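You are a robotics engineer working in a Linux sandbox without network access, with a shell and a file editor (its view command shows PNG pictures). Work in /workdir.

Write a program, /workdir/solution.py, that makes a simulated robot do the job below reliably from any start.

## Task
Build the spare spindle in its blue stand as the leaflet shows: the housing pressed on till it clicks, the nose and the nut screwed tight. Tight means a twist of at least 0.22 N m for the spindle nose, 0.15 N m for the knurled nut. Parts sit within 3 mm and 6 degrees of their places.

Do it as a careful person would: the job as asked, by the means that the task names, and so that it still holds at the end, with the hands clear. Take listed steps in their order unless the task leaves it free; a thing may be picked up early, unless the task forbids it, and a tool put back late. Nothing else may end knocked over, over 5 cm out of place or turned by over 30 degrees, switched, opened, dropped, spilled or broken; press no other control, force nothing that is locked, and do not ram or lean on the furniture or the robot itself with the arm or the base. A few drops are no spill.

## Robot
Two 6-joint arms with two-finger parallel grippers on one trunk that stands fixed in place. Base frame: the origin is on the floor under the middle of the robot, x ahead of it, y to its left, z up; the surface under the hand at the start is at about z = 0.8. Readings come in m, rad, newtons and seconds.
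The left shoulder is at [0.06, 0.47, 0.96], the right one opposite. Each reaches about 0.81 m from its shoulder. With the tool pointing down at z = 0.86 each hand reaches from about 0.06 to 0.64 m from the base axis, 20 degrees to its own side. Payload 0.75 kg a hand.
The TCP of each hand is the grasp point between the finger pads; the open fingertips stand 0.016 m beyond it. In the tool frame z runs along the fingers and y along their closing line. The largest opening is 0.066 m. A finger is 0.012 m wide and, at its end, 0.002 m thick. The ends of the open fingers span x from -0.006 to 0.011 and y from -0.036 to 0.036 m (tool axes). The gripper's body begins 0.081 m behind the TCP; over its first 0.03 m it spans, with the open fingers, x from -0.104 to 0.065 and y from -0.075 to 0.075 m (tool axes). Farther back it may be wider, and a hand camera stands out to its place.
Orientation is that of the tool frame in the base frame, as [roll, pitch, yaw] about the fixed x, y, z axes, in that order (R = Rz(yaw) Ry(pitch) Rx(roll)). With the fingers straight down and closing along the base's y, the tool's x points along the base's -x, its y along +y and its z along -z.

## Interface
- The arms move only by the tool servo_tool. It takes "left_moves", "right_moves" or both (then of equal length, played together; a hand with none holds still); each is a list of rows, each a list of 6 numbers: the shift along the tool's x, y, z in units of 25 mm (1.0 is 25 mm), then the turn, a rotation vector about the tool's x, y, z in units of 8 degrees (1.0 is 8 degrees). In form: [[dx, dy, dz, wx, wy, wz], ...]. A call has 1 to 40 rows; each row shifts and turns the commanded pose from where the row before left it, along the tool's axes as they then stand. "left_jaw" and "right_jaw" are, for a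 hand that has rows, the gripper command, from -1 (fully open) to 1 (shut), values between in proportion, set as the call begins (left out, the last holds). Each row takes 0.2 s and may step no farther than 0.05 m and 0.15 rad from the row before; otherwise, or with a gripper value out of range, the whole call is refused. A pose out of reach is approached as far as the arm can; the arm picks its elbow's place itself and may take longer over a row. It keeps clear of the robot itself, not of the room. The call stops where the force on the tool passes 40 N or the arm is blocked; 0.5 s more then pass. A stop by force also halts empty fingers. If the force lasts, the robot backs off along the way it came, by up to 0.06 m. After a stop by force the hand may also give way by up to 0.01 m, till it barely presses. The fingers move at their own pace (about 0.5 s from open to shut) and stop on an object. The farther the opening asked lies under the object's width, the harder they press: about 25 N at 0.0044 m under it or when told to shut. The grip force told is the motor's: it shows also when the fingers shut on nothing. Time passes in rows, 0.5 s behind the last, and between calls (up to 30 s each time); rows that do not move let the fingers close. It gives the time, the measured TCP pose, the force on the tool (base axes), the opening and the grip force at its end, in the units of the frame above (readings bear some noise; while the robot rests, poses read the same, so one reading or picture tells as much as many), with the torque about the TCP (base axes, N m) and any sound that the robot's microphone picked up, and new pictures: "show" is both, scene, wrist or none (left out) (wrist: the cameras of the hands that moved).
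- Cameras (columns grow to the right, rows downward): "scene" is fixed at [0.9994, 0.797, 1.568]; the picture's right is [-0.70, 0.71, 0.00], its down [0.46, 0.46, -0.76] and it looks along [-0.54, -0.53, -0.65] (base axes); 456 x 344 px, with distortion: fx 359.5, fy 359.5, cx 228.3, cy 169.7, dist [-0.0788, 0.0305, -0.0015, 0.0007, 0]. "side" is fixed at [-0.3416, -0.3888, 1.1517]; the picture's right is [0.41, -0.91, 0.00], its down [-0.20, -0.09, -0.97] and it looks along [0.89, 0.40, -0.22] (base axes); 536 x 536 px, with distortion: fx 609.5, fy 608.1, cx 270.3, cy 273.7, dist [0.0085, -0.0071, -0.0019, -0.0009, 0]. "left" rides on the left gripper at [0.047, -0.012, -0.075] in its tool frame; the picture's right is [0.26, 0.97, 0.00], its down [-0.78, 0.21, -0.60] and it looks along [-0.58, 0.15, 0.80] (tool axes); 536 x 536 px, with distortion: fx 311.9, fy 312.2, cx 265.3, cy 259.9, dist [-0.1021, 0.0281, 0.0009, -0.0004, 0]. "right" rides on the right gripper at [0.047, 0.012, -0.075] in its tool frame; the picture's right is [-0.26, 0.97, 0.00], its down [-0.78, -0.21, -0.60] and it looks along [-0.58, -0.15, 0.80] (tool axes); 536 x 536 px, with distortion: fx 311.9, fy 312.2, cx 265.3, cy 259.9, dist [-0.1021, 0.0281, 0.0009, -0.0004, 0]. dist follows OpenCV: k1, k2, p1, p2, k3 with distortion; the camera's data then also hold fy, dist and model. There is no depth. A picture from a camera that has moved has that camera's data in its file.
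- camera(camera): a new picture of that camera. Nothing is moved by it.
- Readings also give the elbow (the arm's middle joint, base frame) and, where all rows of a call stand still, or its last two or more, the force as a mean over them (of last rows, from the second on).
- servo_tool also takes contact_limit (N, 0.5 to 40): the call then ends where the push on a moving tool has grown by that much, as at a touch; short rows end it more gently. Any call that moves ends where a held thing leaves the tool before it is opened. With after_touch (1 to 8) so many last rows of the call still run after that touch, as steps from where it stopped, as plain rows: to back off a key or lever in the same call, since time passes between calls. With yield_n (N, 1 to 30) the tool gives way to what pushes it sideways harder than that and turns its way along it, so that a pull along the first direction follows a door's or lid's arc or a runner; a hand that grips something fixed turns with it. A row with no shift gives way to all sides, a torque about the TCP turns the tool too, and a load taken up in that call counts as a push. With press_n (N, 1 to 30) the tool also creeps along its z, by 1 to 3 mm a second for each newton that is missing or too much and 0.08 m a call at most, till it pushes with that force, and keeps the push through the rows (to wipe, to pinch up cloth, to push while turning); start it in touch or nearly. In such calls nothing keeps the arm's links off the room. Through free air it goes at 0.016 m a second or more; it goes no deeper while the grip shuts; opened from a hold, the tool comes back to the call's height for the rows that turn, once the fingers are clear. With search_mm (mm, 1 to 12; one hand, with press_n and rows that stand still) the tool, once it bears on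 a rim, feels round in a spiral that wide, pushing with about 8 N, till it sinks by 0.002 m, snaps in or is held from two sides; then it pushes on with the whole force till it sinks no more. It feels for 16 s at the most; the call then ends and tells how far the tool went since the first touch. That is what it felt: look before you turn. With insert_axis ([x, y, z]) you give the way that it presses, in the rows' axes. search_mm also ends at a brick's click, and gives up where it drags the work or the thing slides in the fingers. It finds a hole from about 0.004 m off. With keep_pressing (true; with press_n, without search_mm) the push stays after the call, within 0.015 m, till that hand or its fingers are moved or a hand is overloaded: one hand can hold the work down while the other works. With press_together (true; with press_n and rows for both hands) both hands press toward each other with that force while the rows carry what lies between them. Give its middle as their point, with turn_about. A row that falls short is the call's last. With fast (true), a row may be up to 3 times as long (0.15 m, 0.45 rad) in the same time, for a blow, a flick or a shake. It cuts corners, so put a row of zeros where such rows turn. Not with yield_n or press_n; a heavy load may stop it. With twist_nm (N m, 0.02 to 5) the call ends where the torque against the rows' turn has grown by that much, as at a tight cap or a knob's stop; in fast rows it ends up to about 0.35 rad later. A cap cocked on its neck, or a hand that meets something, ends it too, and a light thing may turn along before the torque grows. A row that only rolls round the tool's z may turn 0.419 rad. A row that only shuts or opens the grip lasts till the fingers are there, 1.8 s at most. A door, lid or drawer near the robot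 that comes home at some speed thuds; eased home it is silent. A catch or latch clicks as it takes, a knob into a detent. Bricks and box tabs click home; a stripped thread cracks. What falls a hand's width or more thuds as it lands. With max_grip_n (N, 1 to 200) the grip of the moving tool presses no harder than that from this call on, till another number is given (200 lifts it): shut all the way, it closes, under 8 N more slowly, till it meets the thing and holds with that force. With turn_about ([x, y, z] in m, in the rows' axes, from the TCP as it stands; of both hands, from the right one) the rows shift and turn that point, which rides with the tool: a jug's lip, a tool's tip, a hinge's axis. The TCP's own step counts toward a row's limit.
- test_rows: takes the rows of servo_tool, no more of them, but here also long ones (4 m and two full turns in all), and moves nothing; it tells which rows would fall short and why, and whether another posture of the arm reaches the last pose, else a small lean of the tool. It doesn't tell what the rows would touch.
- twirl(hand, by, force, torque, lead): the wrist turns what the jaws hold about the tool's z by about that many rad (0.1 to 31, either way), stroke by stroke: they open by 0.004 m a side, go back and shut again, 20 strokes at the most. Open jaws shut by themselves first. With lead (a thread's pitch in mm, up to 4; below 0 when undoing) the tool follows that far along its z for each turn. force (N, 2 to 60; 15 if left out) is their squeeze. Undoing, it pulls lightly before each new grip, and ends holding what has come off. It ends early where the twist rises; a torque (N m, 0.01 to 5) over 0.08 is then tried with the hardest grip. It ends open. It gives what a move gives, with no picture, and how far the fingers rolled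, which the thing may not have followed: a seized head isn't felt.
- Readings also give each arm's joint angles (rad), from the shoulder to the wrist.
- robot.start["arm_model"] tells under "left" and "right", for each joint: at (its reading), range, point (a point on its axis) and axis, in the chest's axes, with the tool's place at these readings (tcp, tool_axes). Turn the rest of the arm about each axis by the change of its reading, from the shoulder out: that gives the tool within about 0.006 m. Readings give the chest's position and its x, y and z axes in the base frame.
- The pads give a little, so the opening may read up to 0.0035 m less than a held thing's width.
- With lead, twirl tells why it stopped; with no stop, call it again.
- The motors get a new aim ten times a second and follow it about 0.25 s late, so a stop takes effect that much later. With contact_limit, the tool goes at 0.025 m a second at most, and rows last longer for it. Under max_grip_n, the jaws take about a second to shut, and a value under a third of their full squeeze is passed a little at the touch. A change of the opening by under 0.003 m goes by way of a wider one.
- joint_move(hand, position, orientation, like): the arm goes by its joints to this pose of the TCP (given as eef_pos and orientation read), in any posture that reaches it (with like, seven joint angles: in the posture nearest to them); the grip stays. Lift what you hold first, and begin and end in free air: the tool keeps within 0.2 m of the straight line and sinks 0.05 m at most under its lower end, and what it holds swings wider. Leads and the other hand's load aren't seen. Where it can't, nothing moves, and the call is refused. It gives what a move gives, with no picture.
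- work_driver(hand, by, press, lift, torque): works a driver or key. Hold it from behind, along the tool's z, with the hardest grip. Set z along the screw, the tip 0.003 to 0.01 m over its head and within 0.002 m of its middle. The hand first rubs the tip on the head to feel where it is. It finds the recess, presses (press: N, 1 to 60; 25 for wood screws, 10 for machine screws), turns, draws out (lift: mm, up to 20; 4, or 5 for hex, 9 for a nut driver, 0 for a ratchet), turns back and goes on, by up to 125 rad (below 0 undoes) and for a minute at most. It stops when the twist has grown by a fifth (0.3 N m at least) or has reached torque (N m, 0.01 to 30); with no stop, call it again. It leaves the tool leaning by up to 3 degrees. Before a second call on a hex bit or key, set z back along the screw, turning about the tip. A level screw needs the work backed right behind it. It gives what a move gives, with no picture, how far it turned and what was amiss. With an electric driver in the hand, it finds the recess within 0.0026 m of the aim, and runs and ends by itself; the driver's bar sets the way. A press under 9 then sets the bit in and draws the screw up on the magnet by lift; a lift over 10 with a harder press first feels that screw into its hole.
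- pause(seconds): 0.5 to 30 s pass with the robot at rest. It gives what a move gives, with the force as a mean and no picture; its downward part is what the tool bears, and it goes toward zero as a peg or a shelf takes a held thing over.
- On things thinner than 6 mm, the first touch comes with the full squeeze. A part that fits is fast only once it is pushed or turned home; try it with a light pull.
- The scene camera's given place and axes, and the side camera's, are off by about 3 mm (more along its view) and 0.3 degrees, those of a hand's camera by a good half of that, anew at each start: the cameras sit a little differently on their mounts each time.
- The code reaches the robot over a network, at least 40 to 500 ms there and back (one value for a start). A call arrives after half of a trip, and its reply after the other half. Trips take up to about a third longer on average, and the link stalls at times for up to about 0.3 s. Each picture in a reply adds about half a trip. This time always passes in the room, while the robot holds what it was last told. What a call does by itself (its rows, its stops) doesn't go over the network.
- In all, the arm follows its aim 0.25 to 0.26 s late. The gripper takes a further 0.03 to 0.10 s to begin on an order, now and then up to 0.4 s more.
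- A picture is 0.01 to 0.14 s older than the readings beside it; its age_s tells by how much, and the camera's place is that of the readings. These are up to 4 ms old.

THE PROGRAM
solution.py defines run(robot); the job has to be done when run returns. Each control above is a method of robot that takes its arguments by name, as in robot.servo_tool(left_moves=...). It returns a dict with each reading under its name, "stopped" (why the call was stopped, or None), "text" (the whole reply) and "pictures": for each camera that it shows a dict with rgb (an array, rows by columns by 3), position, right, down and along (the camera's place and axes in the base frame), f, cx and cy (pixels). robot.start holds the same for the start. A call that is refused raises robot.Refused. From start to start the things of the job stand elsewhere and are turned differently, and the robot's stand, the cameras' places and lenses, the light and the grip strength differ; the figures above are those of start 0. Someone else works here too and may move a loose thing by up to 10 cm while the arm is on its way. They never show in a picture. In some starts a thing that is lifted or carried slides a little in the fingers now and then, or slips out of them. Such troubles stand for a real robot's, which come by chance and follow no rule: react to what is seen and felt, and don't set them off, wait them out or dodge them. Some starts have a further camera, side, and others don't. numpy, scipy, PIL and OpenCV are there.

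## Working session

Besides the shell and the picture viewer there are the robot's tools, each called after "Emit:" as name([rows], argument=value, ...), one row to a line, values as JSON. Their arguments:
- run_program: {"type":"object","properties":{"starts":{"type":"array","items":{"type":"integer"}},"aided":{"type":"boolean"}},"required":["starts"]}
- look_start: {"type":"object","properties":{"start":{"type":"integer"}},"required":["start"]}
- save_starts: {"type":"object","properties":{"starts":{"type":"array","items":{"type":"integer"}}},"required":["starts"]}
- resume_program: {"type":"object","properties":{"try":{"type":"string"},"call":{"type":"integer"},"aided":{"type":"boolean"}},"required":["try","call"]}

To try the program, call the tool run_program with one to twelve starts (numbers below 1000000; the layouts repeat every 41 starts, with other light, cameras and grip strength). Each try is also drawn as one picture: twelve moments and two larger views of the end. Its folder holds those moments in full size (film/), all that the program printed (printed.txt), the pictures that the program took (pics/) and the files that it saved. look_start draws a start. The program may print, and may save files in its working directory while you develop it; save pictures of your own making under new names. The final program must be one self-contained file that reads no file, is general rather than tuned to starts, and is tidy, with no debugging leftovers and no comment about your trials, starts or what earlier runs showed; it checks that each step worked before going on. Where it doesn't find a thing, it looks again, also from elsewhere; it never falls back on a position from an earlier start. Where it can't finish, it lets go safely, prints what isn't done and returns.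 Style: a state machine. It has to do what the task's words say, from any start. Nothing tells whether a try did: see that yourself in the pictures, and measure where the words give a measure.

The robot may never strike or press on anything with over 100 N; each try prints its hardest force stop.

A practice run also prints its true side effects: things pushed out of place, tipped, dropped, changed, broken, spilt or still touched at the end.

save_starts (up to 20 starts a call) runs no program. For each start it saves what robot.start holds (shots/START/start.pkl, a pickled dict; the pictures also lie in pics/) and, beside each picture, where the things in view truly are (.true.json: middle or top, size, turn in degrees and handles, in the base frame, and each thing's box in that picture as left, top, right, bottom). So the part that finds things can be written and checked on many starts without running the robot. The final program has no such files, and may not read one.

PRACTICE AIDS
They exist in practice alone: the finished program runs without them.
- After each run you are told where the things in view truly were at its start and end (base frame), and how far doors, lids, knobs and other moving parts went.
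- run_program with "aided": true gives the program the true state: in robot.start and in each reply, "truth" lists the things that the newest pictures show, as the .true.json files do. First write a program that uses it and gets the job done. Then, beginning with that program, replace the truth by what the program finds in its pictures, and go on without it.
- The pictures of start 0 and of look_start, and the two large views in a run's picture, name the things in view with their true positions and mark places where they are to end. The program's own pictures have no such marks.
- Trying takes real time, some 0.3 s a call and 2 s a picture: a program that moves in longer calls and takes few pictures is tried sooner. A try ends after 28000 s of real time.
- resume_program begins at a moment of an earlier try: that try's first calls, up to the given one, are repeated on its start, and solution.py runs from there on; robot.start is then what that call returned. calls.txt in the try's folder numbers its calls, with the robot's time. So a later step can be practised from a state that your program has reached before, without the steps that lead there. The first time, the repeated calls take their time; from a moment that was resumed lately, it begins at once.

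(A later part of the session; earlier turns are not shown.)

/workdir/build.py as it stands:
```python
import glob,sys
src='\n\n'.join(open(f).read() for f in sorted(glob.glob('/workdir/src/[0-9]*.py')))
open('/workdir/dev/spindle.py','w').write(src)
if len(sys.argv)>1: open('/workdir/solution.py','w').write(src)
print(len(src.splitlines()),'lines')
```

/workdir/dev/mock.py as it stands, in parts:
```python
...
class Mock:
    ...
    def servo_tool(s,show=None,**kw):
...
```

```bash
cd /workdir; cat src/60_cell.py src/70_skills.py src/80_threads.py
```

```text
# ---------------------------------------------------------------- the robot at the bench

class Trouble(Exception):
    """A step did not work."""


class Cell:
    """Both arms and what is known of the things around them."""

    def __init__(self, robot):
        self.robot = robot
        self.arms = [Arm(side, robot.start) for side in ("left", "right")]
        self.fixtures = fixtures()
        self.parts = {name: Part(name) for name in PROFILES}
        self.furniture = furniture()
        self.dice = np.random.default_rng(0)

    def other(self, arm):
        return self.arms[arm is self.arms[0]]

    def known_parts(self):
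        return [part for part in self.parts.values() if part.pose is not None]

    # calls

    def take(self, reply):
        for arm in self.arms:
            arm.read(reply)
            if arm.held:
                arm.held.pose = arm.tool @ arm.in_hand
        return reply

    def servo(self, rows, **options):
        """Plays rows for one or both arms, with the jaws as last wished."""
        length = max(len(r) for r in rows.values())
        rows = {arm: r + [[0.0] * 6] * (length - len(r)) for arm, r in rows.items()}
        jaws = {f"{arm.side}_jaw": float(np.clip(1 - 2 * arm.jaw / FULL_OPENING, -1, 1)) for arm in rows}
        for first in range(0, length, 40):
            moves = {f"{arm.side}_moves": r[first:first + 40] for arm, r in rows.items()}
            reply = self.take(self.robot.servo_tool(**moves, **jaws, **options))
            if reply["stopped"]:
                for arm in rows:
                    arm.aim = arm.forward(arm.q + arm.band(arm.q).mean(0))
                break
        return reply

    def follow(self, paths, pace=0.8, push=(0, 0, 0, 0, 0, 0), free=True, wait=0, **options):
        """Moves arms along paths of joints. `push` is the force and torque that the tool should bring to bear."""
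        rows = {arm: [[0.0] * 6] * wait + arm.rows(path, pace, (np.reshape(push, (2, 3)) @ arm.base[:3, :3]).ravel())
                for arm, path in paths.items()}
        before = {arm: ([arm.q] + list(path))[-2] for arm, path in paths.items()}
        reply = self.servo(rows, **options)
        if free and not reply["stopped"]:
            for arm in paths:
                arm.learn_band(before[arm])
        return reply

    def line(self, arm, goal, step=10 * MM):
        """Joints along the straight line from the tool's pose to the goal."""
        start = arm.tool
        twist = twist_between(start, goal)
        count = 1 + int(max(np.linalg.norm(twist[:3]) / step, np.linalg.norm(twist[3:]) / 0.2))
        path = [arm.q]
        for share in np.arange(1, count + 1) / count:
            path.append(arm.joints_for(moved(start, twist * share) @ inverse(arm.unexplained), path[-1]))
        return path[1:]

    def slide(self, arm, goal, **options):
        return self.follow({arm: self.line(arm, goal)}, **options)

    def nudge(self, arm, point, to, turn=(0, 0, 0), free=True, **options):
        """Moves a point of the tool to a place nearby."""
        before, aim = arm.q, arm.nudged(point, to - apply(arm.tool, point), turn)
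        reply = self.servo({arm: arm.rows_to(aim, 5 * MM)}, **options)
        if free:
            arm.learn_band(before)
        return reply

    def ease(self, arm, by):
        return self.servo({arm: arm.rows_to(shifted(arm.aim, by @ arm.base[:3, :3]), 5 * MM)})

    def come_down(self, arm, tool):
        """Travels to a pose by way of a point above it, so that the joints arrive turning as they do on the way down."""
        goal = arm.joints_for(tool)
        above = goal - np.array([0, 0.06, 0.03, 0, -0.09, 0])
        self.travel(arm, above, [goal])

    def set_jaw(self, arm, opening, rows=3):
        arm.jaw = opening
        return self.servo({arm: [[0.0] * 6] * rows})

    # looking

    def views(self, *arms):
        pictures = self.servo({arm: [[0.0] * 6] for arm in arms}, show="wrist")["pictures"]
        return {arm: arm.view(pictures[arm.side]) for arm in arms}

    def hiders(self, arm):
        other = self.other(arm)
        return [BOARD] + self.fixtures[3:] + self.known_parts() + hand_hulls(other.tool, other.opening)

    def measure(self, views, things=(), widths=(3, 2, 1.3, 0.9, 0.7)):
        """Fits the cameras to the fixtures, and those of the things that are in doubt to the pictures."""
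        support = fit(list(views.values()), self.fixtures + list(things), [self.hiders(arm) for arm in views], widths)
        for arm, view in views.items():
            arm.learn(view)
        for arm in self.arms:
            if arm.held in things:
                arm.in_hand = inverse(arm.tool) @ arm.held.pose
        return support

    def calibrate(self, views, things=()):
        for arm, view in views.items():
            unsure = np.sqrt(np.diag(view.doubt)[3:].max())
            if unsure > 0.4 * DEG:
                span = min(7 * DEG, 3 * unsure)
                turn_onto_edges(view, self.fixtures + list(things), arm.tool[:3, 3], span, span / 7)
        return self.measure(views, things, (7, 5, 4, 3, 2, 1.3, 0.9, 0.7))

    # keeping clear

    def cloud(self, arm, leaving_out=(), other_at=None):
        """Points (x, y, z, radius) of all that the arm has to keep clear of, with the other arm as it is or at a posture."""
        other = self.other(arm)
        things = [t for t in self.fixtures[3:] + self.known_parts() if t is not arm.held and t not in leaving_out]
        points = np.vstack([apply(thing.pose, thing.shape.cloud) for thing in things])
        return np.vstack([np.column_stack([points, np.zeros(len(points))]),
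                          other.cloud(other.q if other_at is None else other_at, other.opening)])

    def clearance(self, arm, q, cloud, opening=None, carrying=True):
        """How far the hand, the forearm and what is held keep from the cloud, the board and the table."""
        tool = arm.tool_at(q)
        near = cloud[np.linalg.norm(cloud[:, :3] - apply(tool, UP * -0.08), axis=1) - cloud[:, 3] < 0.2]
        gaps = [0.05]
        for hull in hand_hulls(tool, arm.opening if opening is None else opening):
            margin = 0 if hull.name == "finger" else 3 * MM
            gaps.append(height_over_bench(apply(hull.pose, hull.shape.corners)) - margin)
            if len(near):
                gaps.append((hull.shape.distance(apply(inverse(hull.pose), near[:, :3])) - near[:, 3]).min() - margin)
        if carrying and arm.held:
            shape, pose = arm.held.shape, tool @ arm.in_hand
            gaps.append(height_over_bench(apply(pose, shape.cloud)))
            if len(near):
                local = apply(inverse(pose), near[:, :3]) - shape.middle
                gap = np.maximum(np.hypot(local[:, 0], local[:, 1]) - shape.radius, abs(local[:, 2]) - shape.middle[2])
                gaps.append((gap - near[:, 3]).min())
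        high = cloud[cloud[:, 2] + cloud[:, 3] > 0.05]
        spheres = arm.spheres(q)
        forearm = spheres[:6]
        gaps += [(hull.distance(spheres[:, :3]) - spheres[:, 3]).min() for hull in self.furniture]
        gaps.append((np.linalg.norm(high[:, None, :3] - forearm[:, :3], axis=2) - high[:, 3:] - forearm[:, 3]).min())
        return min(gaps)

    def route(self, arm, goal):
        """The shortest clear path of joints to the goal, through a growing net of postures; None if there is none."""
        cloud, ends = self.cloud(arm), (arm.q, goal)
        gaps = [self.clearance(arm, q, cloud) for q in ends]
        lengths = np.array([0.55, 0.55, 0.45, 0.15, 0.2, 0.08])

        def clear(q):
            allowed = [gap - MM + 0.2 * np.linalg.norm((q - end) * lengths) for gap, end in zip(gaps, ends)]
            return self.clearance(arm, q, cloud) > min(18 * MM, *allowed)

        def passable(a, b):
            count = int(np.abs(b - a) @ lengths / 0.02) + 1
            return all(clear(a + (b - a) * k / count) for k in sorted(range(1, count), key=lambda k: -(k & -k)))

        nodes, verdicts = [*ends, arm.parked], {}
        fresh = [end + by * np.array([0, -1, 0.15, 0, 0.85, 0]) for end in ends for by in (0.12, 0.3, 0.6)]
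        fresh += [arm.nearest(arm.forward(end) @ frame(None, -UP * by), end, 0.05) for end in ends for by in (0.04, 0.1)]
        for _ in range(5):
            nodes += [q for q in np.clip(fresh, LOWEST, HIGHEST) if clear(q)]
            while True:
                costs = cdist(nodes * lengths, nodes * lengths) + 0.05
                for pair, verdict in verdicts.items():
                    costs[pair] = costs[pair] * verdict
                before, way = dijkstra(costs, indices=0, return_predecessors=True)[1], [1]
                while way[0] > 0:
                    way.insert(0, before[way[0]])
                if way[0] < 0:
                    break
                for a, b in zip(way, way[1:]):
                    if (a, b) not in verdicts:
                        verdicts[a, b] = verdicts[b, a] = passable(nodes[a], nodes[b])
                    if not verdicts[a, b]:
                        break
                else:
                    return [nodes[k] for k in way[1:]]
            fresh = [end + self.dice.normal(0, 0.06 / lengths) - (0, 0.1, 0, 0, 0, 0) for end in ends for _ in range(8)]
        return None

    def travel(self, arm, goal, onward=()):
        path = self.route(arm, goal)
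        if path is None:
            raise Trouble(f"the {arm.side} arm has no clear way")
        reply = self.follow({arm: [q for corner in path[:-1] for q in (corner, corner)] + [goal]})
        if onward and not reply["stopped"]:
            reply = self.follow({arm: onward}, pace=0.3)
        if reply["stopped"]:
            raise Trouble(f"the {arm.side} arm was stopped: {reply['stopped']}")

    def park(self, arm):
        if np.abs(arm.q - arm.parked).max() > 0.1:
            self.travel(arm, arm.parked)


def height_over_bench(points):
    outside = np.maximum(abs(points[:, 0] - 5 * MM) - 130 * MM, abs(points[:, 1]) - 280 * MM)
    return np.minimum(np.maximum(points[:, 2], outside), points[:, 2] - TABLE).min()


def leaning(point, heading, lean, pose=None):
    """The tool with its fingertips on a point of a pose's frame, leaning from that frame's axis, the camera low."""
    turn = about_z(heading) @ about_y(np.pi - lean)
    tool = frame(turn, point - turn @ PINCH)
    return tool if pose is None else pose @ tool
# ---------------------------------------------------------------- skills

def note(*words):
    pass


def vantage(cell, arm, focus, slope, distance, aside=20 * DEG, heading=None):
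    """Joints from which the arm's camera looks down that slope at the focus; None if there are none.

    `aside` is the line of sight's angle from the fingers: up to 24 degrees it passes ahead of them, beyond that between.
    """
    sight = unit(np.array([-np.sin(aside), 0.1 * arm.sign, np.cos(aside)]))
    heading = arm.heading(focus) if heading is None else heading
    cloud, options = cell.cloud(arm), []
    for turn, tilt, back in itertools.product(np.arange(-3, 4), (0, 1, -1, 2, 3), (0, 1, 2, 3)):
        axes = about_z(heading + turn * 15 * DEG) @ about_y(np.pi / 2 + slope - tilt * 8 * DEG + aside)
        tool = frame(axes, focus - axes @ (sight * (distance + back * 0.03) + arm.mount[:3, 3]))
        cost = 0.3 * turn ** 2 + 0.4 * tilt ** 2 + 0.7 * back ** 2 + arm.strain(arm.backward(inverse(arm.base) @ tool))
        options.append((cost, tool))
    for cost, tool in sorted(options, key=lambda option: option[0])[:60]:
        q = arm.joints_for(tool)
        if cost + arm.strain(q) < np.inf and cell.clearance(arm, q, cloud) > 15 * MM:
            return q
    return None


def best_placing(cell, arm, part, in_hand, poses, leaving_out=()):
    """The cheapest turn about the part's axis at which the arm can hold it in each of the poses: (cost, turn)."""
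    cloud, options = cell.cloud(arm, [part, *leaving_out], cell.other(arm).parked), []
    for turn in np.arange(36) * 10 * DEG:
        tools = [pose @ frame(about_z(turn)) @ inverse(in_hand) for pose in poses]
        options.append((max(arm.strain(arm.backward(inverse(arm.base) @ tool)) for tool in tools), turn, tools))
    for cost, turn, tools in sorted(options, key=lambda option: option[0])[:12]:
        joints = [arm.joints_for(tool) for tool in tools] if cost < np.inf else [None]
        if all(arm.strain(q) < np.inf and cell.clearance(arm, q, cloud, part.width + 4 * MM, False) > 0 for q in joints):
            return cost, turn
    return np.inf, None


def gripping(part, heading, lean):
    return leaning(UP * part.grip, heading, lean, part.pose)


def before_grip(tool):
    return shifted(tool, 50 * MM * UP)


def wide_opening(part):
    return min(FULL_OPENING, part.width + 14 * MM)


def best_grip(cell, arm, part, lean):
    """The cheapest heading from which the arm can take the part at that lean: (cost, heading)."""
    cloud, options = cell.cloud(arm, [part], cell.other(arm).parked), []
    for heading in np.arange(36) * 10 * DEG:
        tool = gripping(part, heading, lean)
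        options.append((max(arm.strain(arm.backward(inverse(arm.base) @ t)) for t in (tool, before_grip(tool))), heading))
    best = (np.inf, None)
    for cost, heading in sorted(options):
        if cost >= best[0]:
            break
        tool = gripping(part, heading, lean)
        joints = [arm.joints_for(t) for t in (tool, before_grip(tool))]
        if max(arm.strain(q) for q in joints) < np.inf:
            gap = min(cell.clearance(arm, q, cloud, wide_opening(part)) for q in joints)
            if gap > 0.5 * MM:
                best = min(best, (cost + max(0, 1 - gap / (3 * MM)), heading))
    return best


def examine(cell, arm, part, place, turn):
    """Fits a loose part anew in the arm's picture; returns the share of its edges that was found."""
    views = cell.views(arm)
    part.doubt = spread(place, turn) if arm.held else spread([place, place, 0.4 * MM], 0.3 * DEG)
    wide = place * 312 / np.linalg.norm(part.middle - views[arm].eye)
    support = cell.measure(views, [part], [w for w in (9, 6.5, 4.5) if w < 1.5 * wide] + [3, 2, 1.3, 0.9, 0.7])
    note("examine", views, part, support)
    part.doubt = None
    return support[views[arm], part][1]


def pick(cell, arm, part, heading, lean):
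    def tool(height):
        return shifted(gripping(part, heading, lean), -way * height)

    def step(height, turn=(0, 0, 0)):
        cell.nudge(arm, PINCH, apply(tool(height), PINCH), turn)
        note("step", height * 1e3, (apply(arm.tool, PINCH) - apply(tool(height), PINCH)) * 1e3)

    arm.jaw = wide_opening(part)
    way = arm.slant(arm.joints_for(gripping(part, heading, lean)), 0)
    clear = min(part.shape.height - part.grip, 25 * MM)
    cell.come_down(arm, tool(clear + 28 * MM))
    examine(cell, arm, part, 2 * MM, 3 * DEG)
    step(clear + 12 * MM, twist_between(arm.tool, tool(0))[3:])
    step(7 * MM)
    examine(cell, arm, part, 1 * MM, 2 * DEG)
    step(2.5 * MM)
    step(0.3 * MM)
    cell.set_jaw(arm, 0)
    note("gripped", arm, part)
    arm.held, arm.in_hand = part, inverse(arm.tool) @ part.pose
    cell.slide(arm, shifted(arm.tool, UP * 45 * MM), pace=0.3)
    examine(cell, arm, part, 1.5 * MM, 4 * DEG)
    note("lifted", arm, part)
# ---------------------------------------------------------------- threads

STROKE_STEP = 7.5 * DEG


def backed_off(tool, by):
    return tool @ frame(None, -UP * by)


def stroke_span(cell, arm, part, lean, cloud):
    """The first and last heading of the longest stroke that the arm can make round the part at that lean."""
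    middle, ends = arm.heading(part.place), []

    def possible(heading):
        q = arm.joints_for(leaning(part.place + UP * part.grip, heading, lean))
        return arm.strain(q) < 3.5 and cell.clearance(arm, q, cloud, part.width + 10 * MM) > 4 * MM

    if not possible(middle):
        return middle, middle
    for sense in (1, -1):
        count = 0
        while count < 16 and possible(middle + sense * (count + 1) * STROKE_STEP):
            count += 1
        ends.append(middle + sense * count * STROKE_STEP)
    return tuple(ends)


def plan_screwing(cell, part, body, height):
    """Which arm holds the body at that height and how, and the lean and the span of the other's strokes."""
    turner = min(cell.arms, key=lambda arm: np.linalg.norm(apply(arm.base, arm.shoulder)[:2]))
    holder, point = cell.other(turner), np.append(body.place[:2], height)
    cloud, holds = cell.cloud(holder, [body], turner.parked), []
    for away, lean in itertools.product(np.arange(-30, 61, 15) * DEG, np.arange(50, 101, 10) * DEG):
        tool = leaning(point, holder.heading(point) - holder.sign * away, lean)
        joints = [holder.joints_for(pose) for pose in (tool, backed_off(tool, 60 * MM))]
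        cost = max(holder.strain(q) for q in joints)
        if cost < 6 and min(cell.clearance(holder, q, cloud, FULL_OPENING) for q in joints) > 2 * MM:
            holds.append((cost - 2 * away - 4 * lean, tool, joints[0]))
    plans = []
    for _, tool, q in sorted(holds, key=lambda hold: hold[0])[:5]:
        cloud = cell.cloud(turner, [part], q)
        for lean in np.arange(10, 56, 7.5) * DEG:
            first, last = stroke_span(cell, turner, part, lean, cloud)
            plans.append((first - last, tool, lean, first, last))
    if not plans or max(plan[0] for plan in plans) < 25 * DEG:
        raise Trouble(f"the hands have no room to turn the {part.name}")
    return holder, turner, *max(plans, key=lambda plan: plan[0])[1:]


def steady(cell, arm, tool, spindle):
    """Takes hold of the spindle, so that it cannot turn along."""
    arm.jaw = FULL_OPENING
    cell.travel(arm, arm.joints_for(backed_off(tool, 60 * MM)))
    views = cell.views(arm)
    note("steady", views, spindle[-1], cell.calibrate(views, spindle))
    cell.slide(arm, backed_off(tool, 8 * MM), pace=0.4)
    views = cell.views(arm)
    note("steady", views, spindle[-1], cell.measure(views, spindle))
    for back in (3 * MM, 0):
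        cell.nudge(arm, PINCH, apply(backed_off(tool, back), PINCH))
    note("hold", arm)
    cell.set_jaw(arm, 0)
    note("hold", arm)


def stroke(cell, arm, point, lean, first, last, wait=3, **options):
    """Swings the leaning hand round the upright through a point, after the jaws have had time to move."""
    path = [arm.q]
    for heading in np.linspace(first, last, int(abs(last - first) / STROKE_STEP + 0.99) + 1)[1:]:
        path.append(arm.joints_for(leaning(point, heading, lean), path[-1]))
    return cell.follow({arm: path[1:]}, pace=9, wait=wait, **options)
```

```bash
cd /workdir; cat dev/exp_all.py dev/devtools.py dev/ed.py; echo ------; cat dev/exp_screw.py; echo -----; cat dev/t30.py dev/t31.py dev/t22.py dev/mock.py
```

```text
import sys; sys.path.insert(0,'/workdir/dev')
from devtools import *
GUIDE={'small bearing':'rear cover','rotor':'small bearing','motor housing':'rotor','cooling fan':'rotor','large bearing':'rotor','spindle nose':'rotor','dust ring':'rotor','brass collet':'rotor','long trimming burr':'brass collet','knurled nut':'rotor'}
LEAN={'motor housing':45,'cooling fan':40,'large bearing':40,'spindle nose':45,'dust ring':40,'brass collet':40,'long trimming burr':45,'knurled nut':45}
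def band(arm):
    lo,hi=arm.band(arm.q); return ((2*arm.lag()-lo-hi)/(hi-lo)).round(1)
def snd(r):
    t=r['text']; return [l for l in t.split('\n') if any(w in l for w in('sound','hear','click','stopped','thud','crack'))]
def look(d,arms,things,what,sd=(1.5,2)):
    c=d.cell; v=c.views(*arms)
    for t in things: t.doubt=spread(sd[0]*MM,sd[1]*DEG)
    sup=c.measure(v,things)
    for t in things: t.doubt=None
    d.note(what,v,things[0],sup,*[f'| {t.name} {t.place*1e3} {t.axis[:2]*57.3}' for t in things[1:]])
def axis_at(c,part,z):
    g=c.parts.get(GUIDE.get(part.name))
    if g is None: return UP*z
    if g.name=='rotor': return g.place+g.axis*(z-g.place[2])/g.axis[2]
    m=g.middle; return np.r_[m[:2],z]
def fetch(d,part):
    c=d.cell; opts=[]
    for a in c.arms:
        for lean in np.arange(25,66,5)*DEG:
            cost,heading=best_grip(c,a,part,lean)
            if cost<np.inf:
                G=inverse(gripping(part,heading,lean))@part.pose
                opts.append((cost+best_placing(c,a,part,G,[frame(None,UP*z) for z in (part.seat,part.entry+30*MM)])[0]+((lean/DEG-40)/25)**2,heading,lean,a))
    cost,heading,lean,arm=min(opts,key=lambda o:o[0]); d.p(part.name,arm.side,round(cost,2),'lean',round(lean/DEG))
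    for a in sorted(c.arms,key=lambda a:np.linalg.norm(a.tool[:2,3]))[::-1]:
        if a is not arm: c.park(a)
    pick(c,arm,part,heading,lean)
    if part.name in('rotor',): c.slide(arm,shifted(arm.tool,UP*0.02),pace=0.3)
    d.truth([part.name],[arm.side]); return arm
def hover(d,arm,part):
    c=d.cell; seat=frame(None,UP*part.seat); hov=frame(None,UP*(part.entry+30*MM))
    cost,turn=best_placing(c,arm,part,arm.in_hand,[seat,hov])
    tool=lambda z:frame(about_z(turn),axis_at(c,part,z))@inverse(arm.in_hand)
    way=arm.slant(arm.joints_for(tool(part.entry)),0.35)
    c.come_down(arm,shifted(tool(part.entry),-way*26*MM))
    o=c.other(arm); c.travel(o,vantage(c,o,UP*(part.entry+0.005),25*DEG,0.18))
    th=[part]+([c.parts[GUIDE[part.name]]] if part.name in GUIDE else [])
    d.p('placing',round(cost,2),'way',way,'q',arm.q)
    look(d,[arm,o],th,'align'); d.note('hand',arm)
    goal=lambda h:axis_at(c,part,part.entry)-way*h*MM
    def rep(h): d.p('glide',h,(part.place-goal(h))*1e3,part.axis[:2]*57.3,'lag',band(arm))
    c.nudge(arm,arm.in_hand[:3,3],goal(14),cross(part.axis,UP)); rep(14)
    c.nudge(arm,arm.in_hand[:3,3],goal(7.5)); rep(7.5)
    look(d,[arm,o],th,'align2',(0.7,1)); d.note('hand',arm); rep(7.5)
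    for h in (3.5,1.5,0.3):
        c.nudge(arm,arm.in_hand[:3,3],goal(h)); rep(h)
def sink(d,arm,part,stop=None,need=3):
    c=d.cell; owed=0; ref=arm.force[2]; slow=0
    for i in range(45):
        z=part.place[2]; step=2*MM if z>part.entry-4*MM or slow else np.clip((z-part.seat)/1.5,2*MM,10*MM)
        miss=axis_at(c,part,z-step)-part.place; gain=0.5*(z>part.seat+2*MM)*(not slow); q0=arm.q
        c.nudge(arm,arm.in_hand[:3,3],part.place+miss*(gain,gain,1),free=False); went=z-part.place[2]
        if went>0.5*step: slow=0; owed=0; arm.learn_band(q0)
        else: slow+=1; owed+=step-went
        d.p('sink',(part.place-axis_at(c,part,part.place[2]))[:2]*1e3,round(part.place[2]*1e3,1),part.axis[:2]*57.3,'owed',round(owed*1e3,1),'F',arm.force,'lag',band(arm),*snd(d.robot.last))
        if (slow>=need and arm.force[2]-ref>2.5) or slow>6 or (stop and part.place[2]<stop): break
    return owed
def release(d,arm,part,owed):
    c=d.cell; o=c.other(arm); look(d,[arm,o],[part],'down'); d.note('hand',arm)
    c.ease(arm,UP*owed)
    arm.held=None; r=c.set_jaw(arm,wide_opening(part)); d.p(snd(r))
    t=arm.tool; back=-unit(t[:3,2]*(1,1,0)); c.slide(arm,shifted(t,back*50*MM+UP*45*MM),pace=0.4)
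    look(d,[arm,o],[part]+[c.parts['rotor']]*int(part.name!='rotor' and c.parts['rotor'].place[1]<0.1),'left',(1.5,3))
    d.truth([part.name]+['rotor']*(part.name!='rotor'),[arm.side])
def go(robot,last):
    d=Dev(robot); st=d.load()
    c=d.cell if st else aided_setup(d)
    if not st: d.save('setup')
    names=list(PROFILES); first=names.index(st[0])+1 if st and st[0] in names else 0
    if st and st[0]=='screwing':
        a=c.arms[1]; c.set_jaw(a,0.066); t=a.tool; back=-unit(t[:3,2]*(1,1,0)); c.slide(a,shifted(t,back*60*MM+UP*45*MM),pace=0.4)
        c.parts['spindle nose'].pose=frame(None,UP*0.109); first=names.index('dust ring')
    holding=st and st[0].startswith('holding')
    if holding: first=names.index(st[0][8:])
    for n in names[first:names.index(last)+1]:
        part=c.parts[n]; 
        if holding: arm=[a for a in c.arms if a.held][0]; holding=False
        else: arm=fetch(d,part); d.save('holding '+n,arm.side)
        hover(d,arm,part); owed=sink(d,arm,part)
        if n in('spindle nose','knurled nut'): d.save('on '+n,owed); look(d,[arm,c.other(arm)],[part],'on'); d.truth([n],[arm.side]); break
        release(d,arm,part,owed); d.save(n)
    return d
import sys; sys.path.insert(0,'/workdir/dev')
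import os
os.environ.setdefault('OMP_NUM_THREADS','1')
import spindle; from spindle import *
from logw import Log, load
from mont import mont
import pickle, time, copy
np.set_printoptions(precision=2,suppress=True,linewidth=170)
cv2.setNumThreads(1)
COL=[(0,0,255),(0,255,0),(255,0,255),(0,255,255),(255,255,0)]
def draw(v,things,hiders=(),scale=1,box=None,gamma=0.7,spacing=4):
    im=cv2.resize(((v.rgb[...,::-1]/255.)**gamma*255).astype(np.uint8),None,fx=scale,fy=scale,interpolation=cv2.INTER_CUBIC)
    for k,t in enumerate(things):
        P=v.outline(t,hiders,spacing)[0]
        if len(P):
            for u in (v.project(apply(t.pose,P))+0.5)*scale-0.5: cv2.circle(im,(int(u[0]*16),int(u[1]*16)),11,COL[k%5],-1,cv2.LINE_AA,4)
    if box is not None:
        x0,y0,x1,y1=[int(b*scale) for b in box]; P=400*scale; im=cv2.copyMakeBorder(im,P,P,P,P,0)[y0+P:y1+P,x0+P:x1+P]
    return im
def crop(v,things,hiders,centre,half=90,scale=3,**kw):
    u=np.clip(v.project(centre),0,535); return draw(v,things,hiders,scale,(int(u[0])-half,int(u[1])-half,int(u[0])+half,int(u[1])+half),**kw)
def truth_pose(t,part,S):
    """upright guess from a truth entry"""
    return frame(None,np.array(t['centre'])-S-part.shape.middle)
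def tilt(p): return np.degrees(angle_between(p[:3,2],UP))
class Dev:
    """logging, pictures and checkpoints for practice runs"""
    def __init__(s,robot):
        s.robot=Log(robot); s.f=open('notes.txt','w'); s.k=0; s.name=os.path.basename(os.getcwd()); s.start=int(s.name.split('start')[1].split('_')[0]); s.cell=None; s.n0=0
        spindle.note=s.note; os.makedirs('my',exist_ok=True); s.t0=time.time(); s.S=None; s.fits=open('fits.pkl','wb')
    def p(s,*a): print(f'[{s.robot.n+s.n0}]',*a,file=s.f,flush=True)
    def note(s,what,*a):
        c=s.cell
        if a and isinstance(a[0],dict):
            views,part,support=a[:3]; s.k+=1; ims=[]; things=[t for v,t in support if v is list(views.values())[0]]
            for arm,v in views.items():
                ims.append(crop(v,things[::-1],c.hiders(arm),part.middle,134,2)); 
            cv2.imwrite(f'my/{s.k:03d}_{what}.jpg',np.hstack(ims))
            pickle.dump(dict(n=s.robot.n,k=s.k,what=what,part=part.name,views={a_.side:(v.pose,np.packbits(v.mask),a_.tool,a_.opening) for a_,v in views.items()},things={t.name:t.pose for t in c.known_parts()}),s.fits); s.fits.flush()
            s.p(f'#{s.k}',what,part.name,part.place*1e3,'tilt',(part.axis[:2]*57.3).round(1),' '.join(f'{t.name.split()[-1]}:{n}/{w:.2f}' for (v,t),(n,w) in support.items() if n and (isinstance(t,Part) or t.name=='stand')),*a[3:])
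        elif a and isinstance(a[0],Arm):
            arm=a[0]; x=''
            if arm.held: G=arm.in_hand; x=f'grip pt {(apply(G,UP*arm.held.grip)-PINCH)*1e3} lean {np.degrees(np.arctan2(-G[0,2],-G[2,2])):.1f} side {np.degrees(G[1,2]):.1f}'
            s.p(what,arm.side,f'open {arm.opening*1e3:.1f}','pinch',apply(arm.tool,PINCH)*1e3,'F',arm.force,x,*[y for y in a[1:] if not isinstance(y,Thing)])
        else: s.p(what,*a)
    def save(s,label,extra=None):
        c=s.cell; r=s.robot.pause(seconds=0.5); c.take(r); c.robot=None; os.makedirs('/workdir/ckpt',exist_ok=True)
        pickle.dump((c,label,extra,s.robot.n+s.n0,s.S),open(f"/workdir/ckpt/{s.start}_{r['time_s']:.1f}.pkl",'wb')); c.robot=s.robot
        s.p('CHECKPOINT',label,'call',s.robot.n+s.n0,'time',r['time_s'],'real',round(time.time()-s.t0),'cpu',round(time.process_time()))
    def load(s):
        t=s.robot.start['time_s']
        if t<0.5: return None
        import glob
        for f in sorted(glob.glob(f'/workdir/ckpt/{s.start}_*.pkl'),key=lambda f:abs(float(f.split('_')[-1][:-4])-t))[:6]:
            c,label,extra,s.n0,s.S=pickle.load(open(f,'rb'))
            if max(np.abs(Arm(a.side,s.robot.start).q-a.q).max() for a in c.arms)<0.012: break
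        else: raise SystemExit('no checkpoint fits')
        print('resuming',f,t,label); c.robot=s.robot; s.cell=c; c.furniture=furniture(); c.fixtures=fixtures(); c.dice=np.random.default_rng(0)
        for a in c.arms:
            if not hasattr(a,'edges'): a.edges=np.array([a.sag-SLACK,a.sag+SLACK])
        for n,p in c.parts.items():
            q=Part(n); q.pose=p.pose; p.__dict__.update({k:v for k,v in q.__dict__.items() if k in('shape','grip','entry','seat','width')})
        return label,extra
    def truth(s,names,cams=('scene',)):
        T={}
        for cam in cams: T.update({t['name']:t for t in s.robot.camera(camera=cam).get('truth',[])})
        for n in names:
            if n in T: s.p('TRUTH',n,(np.array(T[n]['centre'])-s.S-s.cell.parts[n].shape.middle)*1e3,'tilt',T[n]['tilt'],'yaw',T[n]['yaw'],(np.array(T[n]['foot_top_z'])-0.81)*1e3)
        return T
def start_truth(start):
    import json,glob
    T={}
    for k in range(start%41,41,41):
        for f in glob.glob(f'/workdir/shots/{k}/pics/*.true.json'): T.update({t['name']:t for t in json.load(open(f))['things']})
    return T
def aided_setup(d):
    robot=d.robot; c=d.cell=Cell(robot); T=start_truth(d.start); d.S=np.r_[T['spindle build stand']['centre'][:2],0.81]
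    for a in c.arms: a.base=frame(None,-d.S)
    for n,p in c.parts.items():
        if n in T: p.pose=truth_pose(T[n],p,d.S)
        else: d.p('no truth for',n)
    pics=c.servo({a:[[0.]*6] for a in c.arms},show='wrist')
    for a in c.arms: a.find_mount(pics['pictures'][a.side],pics)
    c.follow({a:[a.parked] for a in c.arms})
    for a in c.arms:
        for focus,slope,dist,dh in (((0,0.06*a.sign,0),55,0.30,0),((0,0,0.02),40,0.2,0.4),((0,0.17*a.sign,0),50,0.25,-0.3)):
            f=np.array(focus); c.travel(a,vantage(c,a,f,slope*DEG,dist,heading=a.heading(f)+dh*a.sign)); v=c.views(a); sup=c.calibrate(v)
            d.note('calib',v,Thing('stand',c.fixtures[3].shape,frame()),sup,(twist_between(v[a].expected,v[a].pose)*1e3).round(1))
        c.park(a)
    return c
def sub(f,a,b,n=1):
    f=f if '/' in f else [g for g in __import__('glob').glob('/workdir/src/'+f+'*')][0]
    s=open(f).read(); assert a in s,(f,a); assert n!=1 or s.count(a)==1,('many',f,a); open(f,'w').write(s.replace(a,b))
------
import sys; sys.path.insert(0,'/workdir/dev')
from exp_all import *
def yaws(d,names,cam):
    T={t['name']:t for t in d.robot.camera(camera=cam).get('truth',[])}
    d.p('TRUTH',' | '.join(f"{n.split()[-1]} {(np.array(T[n]['centre'])-d.S-d.cell.parts[n].shape.middle)*1e3} t{T[n]['tilt']} y{T[n]['yaw']}" for n in names if n in T))
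def arc(arm,part,lean,h0,h1,z0,z1,centre):
    n=1+int(abs(h1-h0)/(10*DEG)); path=[arm.q]
    for s in np.arange(1,n+1)/n:
        path.append(arm.joints_for(leaning(np.r_[centre[:2],z0+(z1-z0)*s+part.grip],h0+(h1-h0)*s,lean),path[-1]))
    return path[1:]
def heading_of(tool): return np.arctan2(-tool[0,1],tool[1,1])
def test(robot):
    d=Dev(robot); st=d.load(); c=d.cell; arm=[a for a in c.arms if a.held][0]; part=arm.held; o=c.other(arm)
    names=['spindle nose','motor housing','rear cover','rotor']
    c.ease(arm,UP*5*MM); h=heading_of(arm.tool); mid=arm.heading(UP*0); lean=25*DEG; d.p('heading',h/DEG,mid/DEG); z=0.114
    def rep(w): d.p(w,round(heading_of(arm.tool)/DEG,1),'pinch',apply(arm.tool,PINCH)*1e3,'F',arm.force,'T',arm.torque,'lag',(arm.lag()*1e3).round(0),round(arm.opening*1e3,1),*snd(d.robot.last))
    yaws(d,names,o.side); rep('start'); held=part; arm.held=None
    for k in range(4):
        for h1 in np.arange(h-25*DEG,mid-55*DEG,-25*DEG):
            c.follow({arm:arc(arm,part,lean,h,h1,z,z,np.zeros(3))},pace=0.4,push=(0,0,-3,0,0,0),free=False); h=h1; rep('turn')
        yaws(d,names,o.side)
        z=apply(arm.tool,PINCH)[2]-part.grip
        c.follow({arm:[arm.q]},free=False); c.set_jaw(arm,0.066); rep('open')
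        h1=mid+50*DEG; c.follow({arm:arc(arm,part,lean,h,h1,z,z,np.zeros(3))},pace=0.6); h=h1; rep('back')
        c.nudge(arm,PINCH,UP*(z+part.grip)); c.set_jaw(arm,0); rep('shut')
        yaws(d,names,o.side)
def test2(robot):
    d=Dev(robot); st=d.load(); c=d.cell; arm=[a for a in c.arms if a.held][0]; part=arm.held; o=c.other(arm)
    names=['spindle nose','motor housing','rear cover','rotor']
    c.ease(arm,UP*5*MM); h=heading_of(arm.tool); mid=arm.heading(UP*0); lean=25*DEG; z=0.114
    c.park(o)
    def rep(w): d.p(w,round(heading_of(arm.tool)/DEG,1),'pinch',apply(arm.tool,PINCH)*1e3,'F',arm.force,'T',arm.torque,'lag',(arm.lag()*1e3).round(0),round(arm.opening*1e3,1),*snd(d.robot.last))
    rep('start'); arm.held=None
    for k in range(9):
        h1=mid-55*DEG
        c.follow({arm:arc(arm,part,lean,h,h1,z,z,np.zeros(3))},pace=0.5,push=(0,0,-6,0,0,0),free=False); h=h1; rep('turn')
        c.follow({arm:[arm.q]},free=False); c.set_jaw(arm,0.066)
        yaws(d,names,'scene')
        h1=mid+55*DEG; c.follow({arm:arc(arm,part,lean,h,h1,z,z,np.zeros(3))},pace=0.8); h=h1
        c.nudge(arm,PINCH,UP*(z+part.grip)); c.set_jaw(arm,0); rep('shut'); z=apply(arm.tool,PINCH)[2]-part.grip
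        z=min(z,0.114)
        if k in (3,6): d.save('screwing')
def test3(robot):
    d=Dev(robot); st=d.load(); c=d.cell; arm=c.arms[1]; part=c.parts['spindle nose']; o=c.other(arm)
    names=['spindle nose','motor housing','rear cover','rotor']
    h=heading_of(arm.tool); mid=arm.heading(UP*0); lean=25*DEG; z=0.112
    def rep(w): d.p(w,round(heading_of(arm.tool)/DEG,1),'pinch',apply(arm.tool,PINCH)*1e3,'F',arm.force,'T',arm.torque,'lag',(arm.lag()*1e3).round(0),round(arm.opening*1e3,1),*snd(d.robot.last),d.robot.last['time_s'])
    for k in range(7):
        for h1 in (mid,mid-65*DEG):
            c.follow({arm:arc(arm,part,lean,h,h1,z,z,np.zeros(3))},pace=1.5,push=(0,0,-2,0,0,0),free=False); h=h1; rep('turn')
        c.follow({arm:[arm.q]},free=False); c.set_jaw(arm,0.066,1)
        yaws(d,names,'scene'); z=max(z-0.0007,0.108)
        h1=mid+65*DEG; c.follow({arm:arc(arm,part,lean,h,h1,z,z,np.zeros(3))},pace=2); h=h1; rep('back')
        c.set_jaw(arm,0,1); rep('shut')
        if k in (2,3,4,): d.save('screwing')
def wiggle(c,arm,r):
    centre=arm.aim; rows=[]
    for p in list(circle(8)*r)+[np.array([r,0,0]),np.zeros(3)]: rows+=arm.rows_to(shifted(centre,p))
    return c.servo({arm:rows})
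def test4(robot):
    d=Dev(robot); st=d.load(); c=d.cell; arm=c.arms[1]; part=arm.held; o=c.other(arm)
    def rep(w): d.p(w,part.place*1e3,part.axis[:2]*57.3,'F',arm.force,'T',arm.torque,*snd(d.robot.last))
    c.ease(arm,UP*7*MM); rep('eased'); part.entry=0.207
    for k in range(3):
        z=part.place[2]
        for r in (1.5,3,4.5):
            wiggle(c,arm,r*MM); rep(f'wiggle {r}')
            if part.place[2]<z-1.2*MM: break
        else: break
        owed=sink(d,arm,part); look(d,[arm,o],[part],'on'); d.truth([part.name,'long trimming burr'],[arm.side])
        c.ease(arm,UP*(owed-4*MM)); rep('eased')
        if part.place[2]<0.185: break
    d.save('nut on thread')
def extra(r): return [l for l in r['text'].split('\n') if ':' not in l or not any(w in l for w in('left_','right_','chest','time_s','allow'))]
def test5(robot):
    d=Dev(robot); st=d.load(); c=d.cell; arm=c.arms[1]; part=arm.held; o=c.other(arm)
    def rep(w): d.p(w,part.place*1e3,part.axis[:2]*57.3,'F',arm.force,'T',arm.torque,'lag',twist_between(arm.forward(arm.q),arm.aim)*1e3,extra(d.robot.last),d.robot.last['time_s'])
    c.ease(arm,UP*7*MM); rep('eased'); part.entry=0.207
    for k in range(2):
        down=[float(x) for x in -arm.tool[2,:3]]
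        c.servo({arm:[[0.]*6]*3},press_n=6,search_mm=3,insert_axis=down); rep('search')
        c.servo({arm:[[0.]*6]*3}); rep('rest')
        look(d,[arm,o],[part],'on'); d.truth([part.name,'long trimming burr'],[arm.side])
        if part.place[2]<0.185: break
    d.save('nut on thread')
-----
from devtools import *
import spindle
for S in ((395,-10),(545,40),(395,-110),(445,-160),(495,90),(495,40)):
  for n,b,h in (('spindle nose','motor housing',0.08),('knurled nut','rotor',0.163)):
    c=pickle.load(open('/workdir/ckpt/7_1164.8.pkl','rb'))[0]
    for a in c.arms: a.base=frame(None,-np.array([*S,810])*MM); a.held=None; a.opening=0.052
    for k,p in c.parts.items(): q=Part(k); q.pose=frame(None,UP*q.seat); c.parts[k]=q
    if n=='spindle nose':
        for k in list(c.parts)[7:]: c.parts[k].pose=None
    t=time.time()
    try: ho,tu,tool,lean,f,l=plan_screwing(c,c.parts[n],c.parts[b],h); print(S,n,'holder',ho.side,ho.joints_for(tool),'lean',np.degrees(np.arccos(-tool[2,2])).round(),'| lean',lean/DEG,round((f-tu.heading(UP))/DEG),round((l-tu.heading(UP))/DEG),round(time.time()-t,1))
    except Trouble as e: print(S,e)
from devtools import *
c=pickle.load(open('/workdir/ckpt/7_1164.8.pkl','rb'))[0]
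for a in c.arms: a.held=None; a.opening=0.052
for k,p in c.parts.items(): q=Part(k); q.pose=frame(None,UP*q.seat); c.parts[k]=q
h,t=c.arms; point=UP*0.163; cloud=c.cloud(h,[c.parts['rotor']],t.parked); part=c.parts['knurled nut']
for away in (0,15,30,45,60):
  for lean in (70,80,90,100,110):
    tool=leaning(point,h.heading(point)-away*DEG,lean*DEG); q=h.joints_for(tool); 
    if q is None: continue
    s=h.strain(q); r=''
    if s<9:
        cl=c.cloud(t,[part],q); r=[tuple(round((x-t.heading(UP))/DEG) for x in stroke_span(c,t,part,l*DEG,cl)) for l in (17,25,32,40)]
    print(away,lean,q,round(s,1),round(c.clearance(h,q,cloud,0.066)*1e3),r)
from devtools import *
class R: pass
def offline(s):
    r=R(); r.start=pickle.load(open(f'/workdir/shots/{s}/start.pkl','rb')); c=Cell(r); T=start_truth(s); S=np.r_[T['spindle build stand']['centre'][:2],0.81]
    for a in c.arms: a.base=frame(None,-S); a.q=a.parked.copy(); a.find_mount(r.start['pictures'][a.side],r.start)
    for n,p in c.parts.items():
        if n in T: p.pose=truth_pose(T[n],p,S)
    return c
if __name__=='__main__':
    c=offline(0); a=c.arms[1]; f=np.array((0,-0.06,0)); q=vantage(c,a,f,55*DEG,0.3); print(q,a.tool_at(q)[:3,3])
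    for t in np.linspace(0,1,8):
        qq=a.parked+(q-a.parked)*t; sp=a.spheres(qq)
        print(round(c.clearance(a,qq,c.cloud(a))*1e3),[round((h.distance(sp[:,:3])-sp[:,3]).min()*1e3) for h in c.furniture])
"""kinematic stand-in for the robot, to catch crashes before a real run"""
from devtools import *
import tempfile
class Refused(Exception): pass
class Mock:
    Refused=Refused
    def __init__(s,start):
        s.start=pickle.load(open(f'/workdir/shots/{start}/start.pkl','rb')); s.arms={h:Arm(h,s.start) for h in('left','right')}; s.t=0
        for a in s.arms.values(): a.aim=a.forward(a.q)
        s.mount={h:inverse(a.aim)@camera_pose(s.start['pictures'][h]) for h,a in s.arms.items()}
    def reply(s,cams=()):
        r=dict(stopped=None,text='',time_s=s.t,pictures={})
        for h,a in s.arms.items():
            T=a.forward(a.q); j=np.zeros(7); j[[0,1,3,4,5,6]]=a.q*np.array([-a.sign,1,1,-a.sign,1,-a.sign])
            r.update({h+'_eef_pos':T[:3,3],h+'_orientation':Rotation.from_matrix(T[:3,:3]).as_euler('xyz'),h+'_joint angles':j,h+'_gripper_width':a.jaw,h+'_force':np.zeros(3),h+'_torque':np.zeros(3),h+'_grip_force':0})
            if h in cams:
                C=T@s.mount[h]; r['pictures'][h]={**s.start['pictures'][h],'position':C[:3,3],'right':C[:3,0],'down':C[:3,1],'along':C[:3,2]}
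                if s.t>1.5: r['pictures'][h]['rgb']=np.zeros((536,536,3),np.uint8)
        return r
    def servo_tool(s,show=None,**kw):
        for h,a in s.arms.items():
            rows=kw.get(h+'_moves',[]); assert len(rows)<=40
            for r in rows:
                assert np.linalg.norm(r[:3])<=2 and np.linalg.norm(r[3:])*8*DEG<=0.15,r
                a.aim=a.aim@frame(rotation(np.array(r[3:])*8*DEG),np.array(r[:3])*0.025); a.cmd=a.nearest(a.aim,getattr(a,'cmd',a.q)); lo,hi=a.band(a.q); a.q=np.clip(a.q,a.cmd-hi,a.cmd-lo)
            if h+'_jaw' in kw: a.jaw=(1-kw[h+'_jaw'])/2*0.066
        s.t+=0.7+0.2*max(len(kw.get(h+'_moves',[])) for h in s.arms)
        return s.reply([h for h in s.arms if h+'_moves' in kw] if show else ())
    def pause(s,seconds): s.t+=seconds; return s.reply()
    def camera(s,camera): return {}
if __name__=='__main__':
    import runpy
    d=f'/tmp/mock_start{sys.argv[1]}'; os.makedirs(d,exist_ok=True); os.chdir(d); Dev.save=lambda *a:None
    runpy.run_path('/workdir/solution.py')['run'](Mock(int(sys.argv[1])))
```

```bash
cd /workdir; python build.py; cd dev; python t31.py; python t30.py; ls ../ckpt; cat logw.py
```

```text
1221 lines
0 70 [-0.95  0.32  1.88 -3.05  0.32 -3.1 ] inf 13 
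0 80 [-0.95  0.37  1.95 -3.07  0.61 -3.08] inf 13 
0 90 [-0.95  0.45  1.99 -3.08  0.9  -3.07] inf 13 
0 100 [-0.95  0.55  1.98 -3.08  1.17 -3.07] inf 13 
0 110 [-0.95  0.67  1.92 -3.08  1.41 -3.07] inf 12 
15 70 [-0.83  0.35  1.83 -2.05  0.48  2.36] 2.9 13 [(0, 0), (60, 0), (68, -15), (75, -22)]
15 80 [-0.82  0.4   1.9  -2.4   0.7   2.71] 3.4 13 [(52, 0), (60, -7), (68, -22), (75, -30)]
15 90 [-0.81  0.48  1.93 -2.56  0.95  2.87] 3.6 13 [(52, -45), (60, -45), (68, -45), (75, -45)]
15 100 [-0.81  0.58  1.92 -2.65  1.19  2.95] inf 13 
15 110 [-0.82  0.69  1.87 -2.71  1.42  3.  ] inf 12 
30 70 [-0.72  0.43  1.7  -1.63  0.76  2.1 ] 2.5 13 [(0, 0), (60, -15), (68, -30), (75, -37)]
30 80 [-0.71  0.48  1.76 -1.92  0.9   2.39] 2.9 13 [(52, -15), (60, -22), (68, -37), (75, -45)]
30 90 [-0.7   0.55  1.79 -2.13  1.08  2.58] 3.1 13 [(52, -52), (60, -60), (68, -60), (75, -60)]
30 100 [-0.7   0.64  1.78 -2.27  1.28  2.7 ] 3.3 13 [(52, -52), (60, -68), (68, -75), (75, -75)]
30 110 [-0.72  0.75  1.74 -2.37  1.47  2.77] 3.4 8 [(52, -52), (60, -68), (68, -75), (75, -75)]
45 70 [-0.66  0.55  1.49 -1.39  1.05  1.99] 2.3 13 [(0, 0), (60, -30), (68, -45), (75, -52)]
45 80 [-0.64  0.6   1.54 -1.62  1.14  2.2 ] 2.6 9 [(52, -30), (60, -37), (68, -52), (75, -60)]
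45 90 [-0.63  0.66  1.57 -1.81  1.26  2.36] 2.8 -7 [(52, -52), (60, -68), (68, -75), (75, -75)]
45 100 [-0.63  0.75  1.56 -1.96  1.41  2.47] 3.0 -2 [(52, -52), (60, -68), (68, -75), (75, -75)]
45 110 [-0.65  0.84  1.53 -2.1   1.56  2.54] 3.1 5 [(52, -52), (60, -68), (68, -75), (75, -75)]
60 70 [-0.62  0.71  1.19 -1.25  1.34  1.91] 2.2 13 [(0, 0), (60, -45), (68, -60), (75, -68)]
60 80 [-0.6   0.76  1.24 -1.43  1.4   2.05] 2.4 8 [(52, -45), (60, -52), (68, -68), (75, -75)]
60 90 [-0.6   0.82  1.26 -1.6   1.48  2.16] 2.5 -4 [(52, -52), (60, -68), (68, -75), (75, -75)]
60 100 [-0.6   0.89  1.26 -1.76  1.58  2.24] 2.7 -17 [(52, -52), (60, -68), (68, -75), (75, -75)]
60 110 [-0.62  0.97  1.23 -1.91  1.68  2.3 ] 2.8 -8 [(52, -52), (60, -68), (68, -75), (75, -75)]
(395, -10) spindle nose holder left [-1.09  0.7   1.92  2.74  1.13 -2.84] lean 90.0 | lean 10.0 68 -75 2.6
(395, -10) knurled nut holder left [-0.66  0.69  1.13 -1.05  1.32  1.76] lean 60.0 | lean 40.0 45 -22 1.9
(545, 40) spindle nose holder right [ 0.55  1.15  0.75  1.52  1.06 -1.88] lean 80.0 | lean 47.5 52 -52 3.4
(545, 40) knurled nut holder right [ 0.55  1.13  0.77  1.89  1.18 -2.05] lean 100.0 | lean 55.0 52 -52 2.8
(395, -110) spindle nose holder left [-0.93  0.74  1.47 -2.12  0.48  2.42] lean 70.0 | lean 32.5 120 -7 1.7
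(395, -110) knurled nut holder left [-0.85  0.68  1.26 -1.41  0.73  1.8 ] lean 70.0 | lean 32.5 112 -30 2.2
(445, -160) spindle nose holder left [-1.12  1.05  1.11  2.6   0.71 -2.58] lean 90.0 | lean 10.0 120 -120 2.5
(445, -160) knurled nut holder left [-0.92  0.85  1.07 -1.91  0.44  2.13] lean 80.0 | lean 47.5 105 -30 2.4
(495, 90) spindle nose holder right [ 0.71  1.04  1.11  2.07  0.93 -2.37] lean 90.0 | lean 25.0 75 -75 5.3
(495, 90) knurled nut holder right [ 0.65  1.16  0.7   1.87  1.17 -2.01] lean 100.0 | lean 47.5 75 -75 6.8
(495, 40) spindle nose holder right [ 0.59  1.07  1.05  1.81  1.19 -2.21] lean 90.0 | lean 47.5 68 -68 4.9
(495, 40) knurled nut holder right [ 0.59  0.98  1.07  1.93  1.26 -2.2 ] lean 100.0 | lean 55.0 68 -60 5.0
0_110.1.pkl
0_166.7.pkl
0_191.2.pkl
0_243.7.pkl
0_266.0.pkl
0_329.0.pkl
0_345.6.pkl
0_49.6.pkl
0_92.0.pkl
0_92.6.pkl
1_107.2.pkl
1_45.3.pkl
1_89.2.pkl
7_1014.0.pkl
7_1041.2.pkl
7_1041.6.pkl
7_1080.5.pkl
7_1108.4.pkl
7_113.9.pkl
7_1135.6.pkl
7_1145.6.pkl
7_1164.8.pkl
7_144.0.pkl
7_180.4.pkl
7_213.5.pkl
7_253.4.pkl
7_281.3.pkl
7_338.4.pkl
7_366.2.pkl
7_408.3.pkl
7_444.5.pkl
7_48.0.pkl
7_489.5.pkl
7_516.4.pkl
7_549.6.pkl
7_674.2.pkl
7_73.9.pkl
7_769.9.pkl
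7_840.4.pkl
7_864.9.pkl
7_889.6.pkl
7_906.0.pkl
7_947.4.pkl
7_976.7.pkl
"""Development wrapper: logs every call and reply."""
import pickle, cv2, numpy as np, time, os
class Log:
    def __init__(s, robot, path='log.pkl'):
        s._r=robot; s.Refused=robot.Refused; s.start=robot.start; s.n=0; s._f=open(path,'wb'); s.tag=''
        s._put('start',{},robot.start,0)
    def _put(s,name,kw,r,dt):
        q=dict(r)
        if 'pictures' in q and q['pictures']:
            q['pictures']={c:{**p,'rgb':cv2.imencode('.png',np.ascontiguousarray(p['rgb']))[1]} for c,p in q['pictures'].items()}
        pickle.dump(dict(n=s.n,name=name,kw=kw,r=q,dt=dt,tag=s.tag),s._f); s._f.flush()
    def __getattr__(s,name):
        f=getattr(s._r,name)
        def g(**kw):
            t=time.time(); s.n+=1
            try: r=f(**kw)
            except s.Refused as e:
                s._put(name,kw,{'refused':str(e)},time.time()-t); raise
            s._put(name,kw,r,time.time()-t); s.last=r; return r
        return g
def load(path,decode=True):
    out=[]
    with open(path,'rb') as f:
        while True:
            try: e=pickle.load(f)
            except EOFError: break
            if decode:
                for p in (e['r'].get('pictures') or {}).values(): p['rgb']=cv2.imdecode(p['rgb'],1)
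            if out and e['name']=='camera': e['r']={**{k:x for k,x in out[-1]['r'].items() if k!='pictures'},**e['r']}
            out.append(e)
    return out
```

```bash
cd /workdir; cat > solution.py <<'E'
import time,os
def run(robot):
    t=time.time()
    for k in range(12):
        robot.servo_tool(left_moves=[[0,0,0.02*(-1)**k,0,0,0]]*10,show='wrist' if k%3==0 else 'none')
    print(round(t%10000),round(time.time()%10000),os.cpu_count())
E
```

```text
(no output)
```

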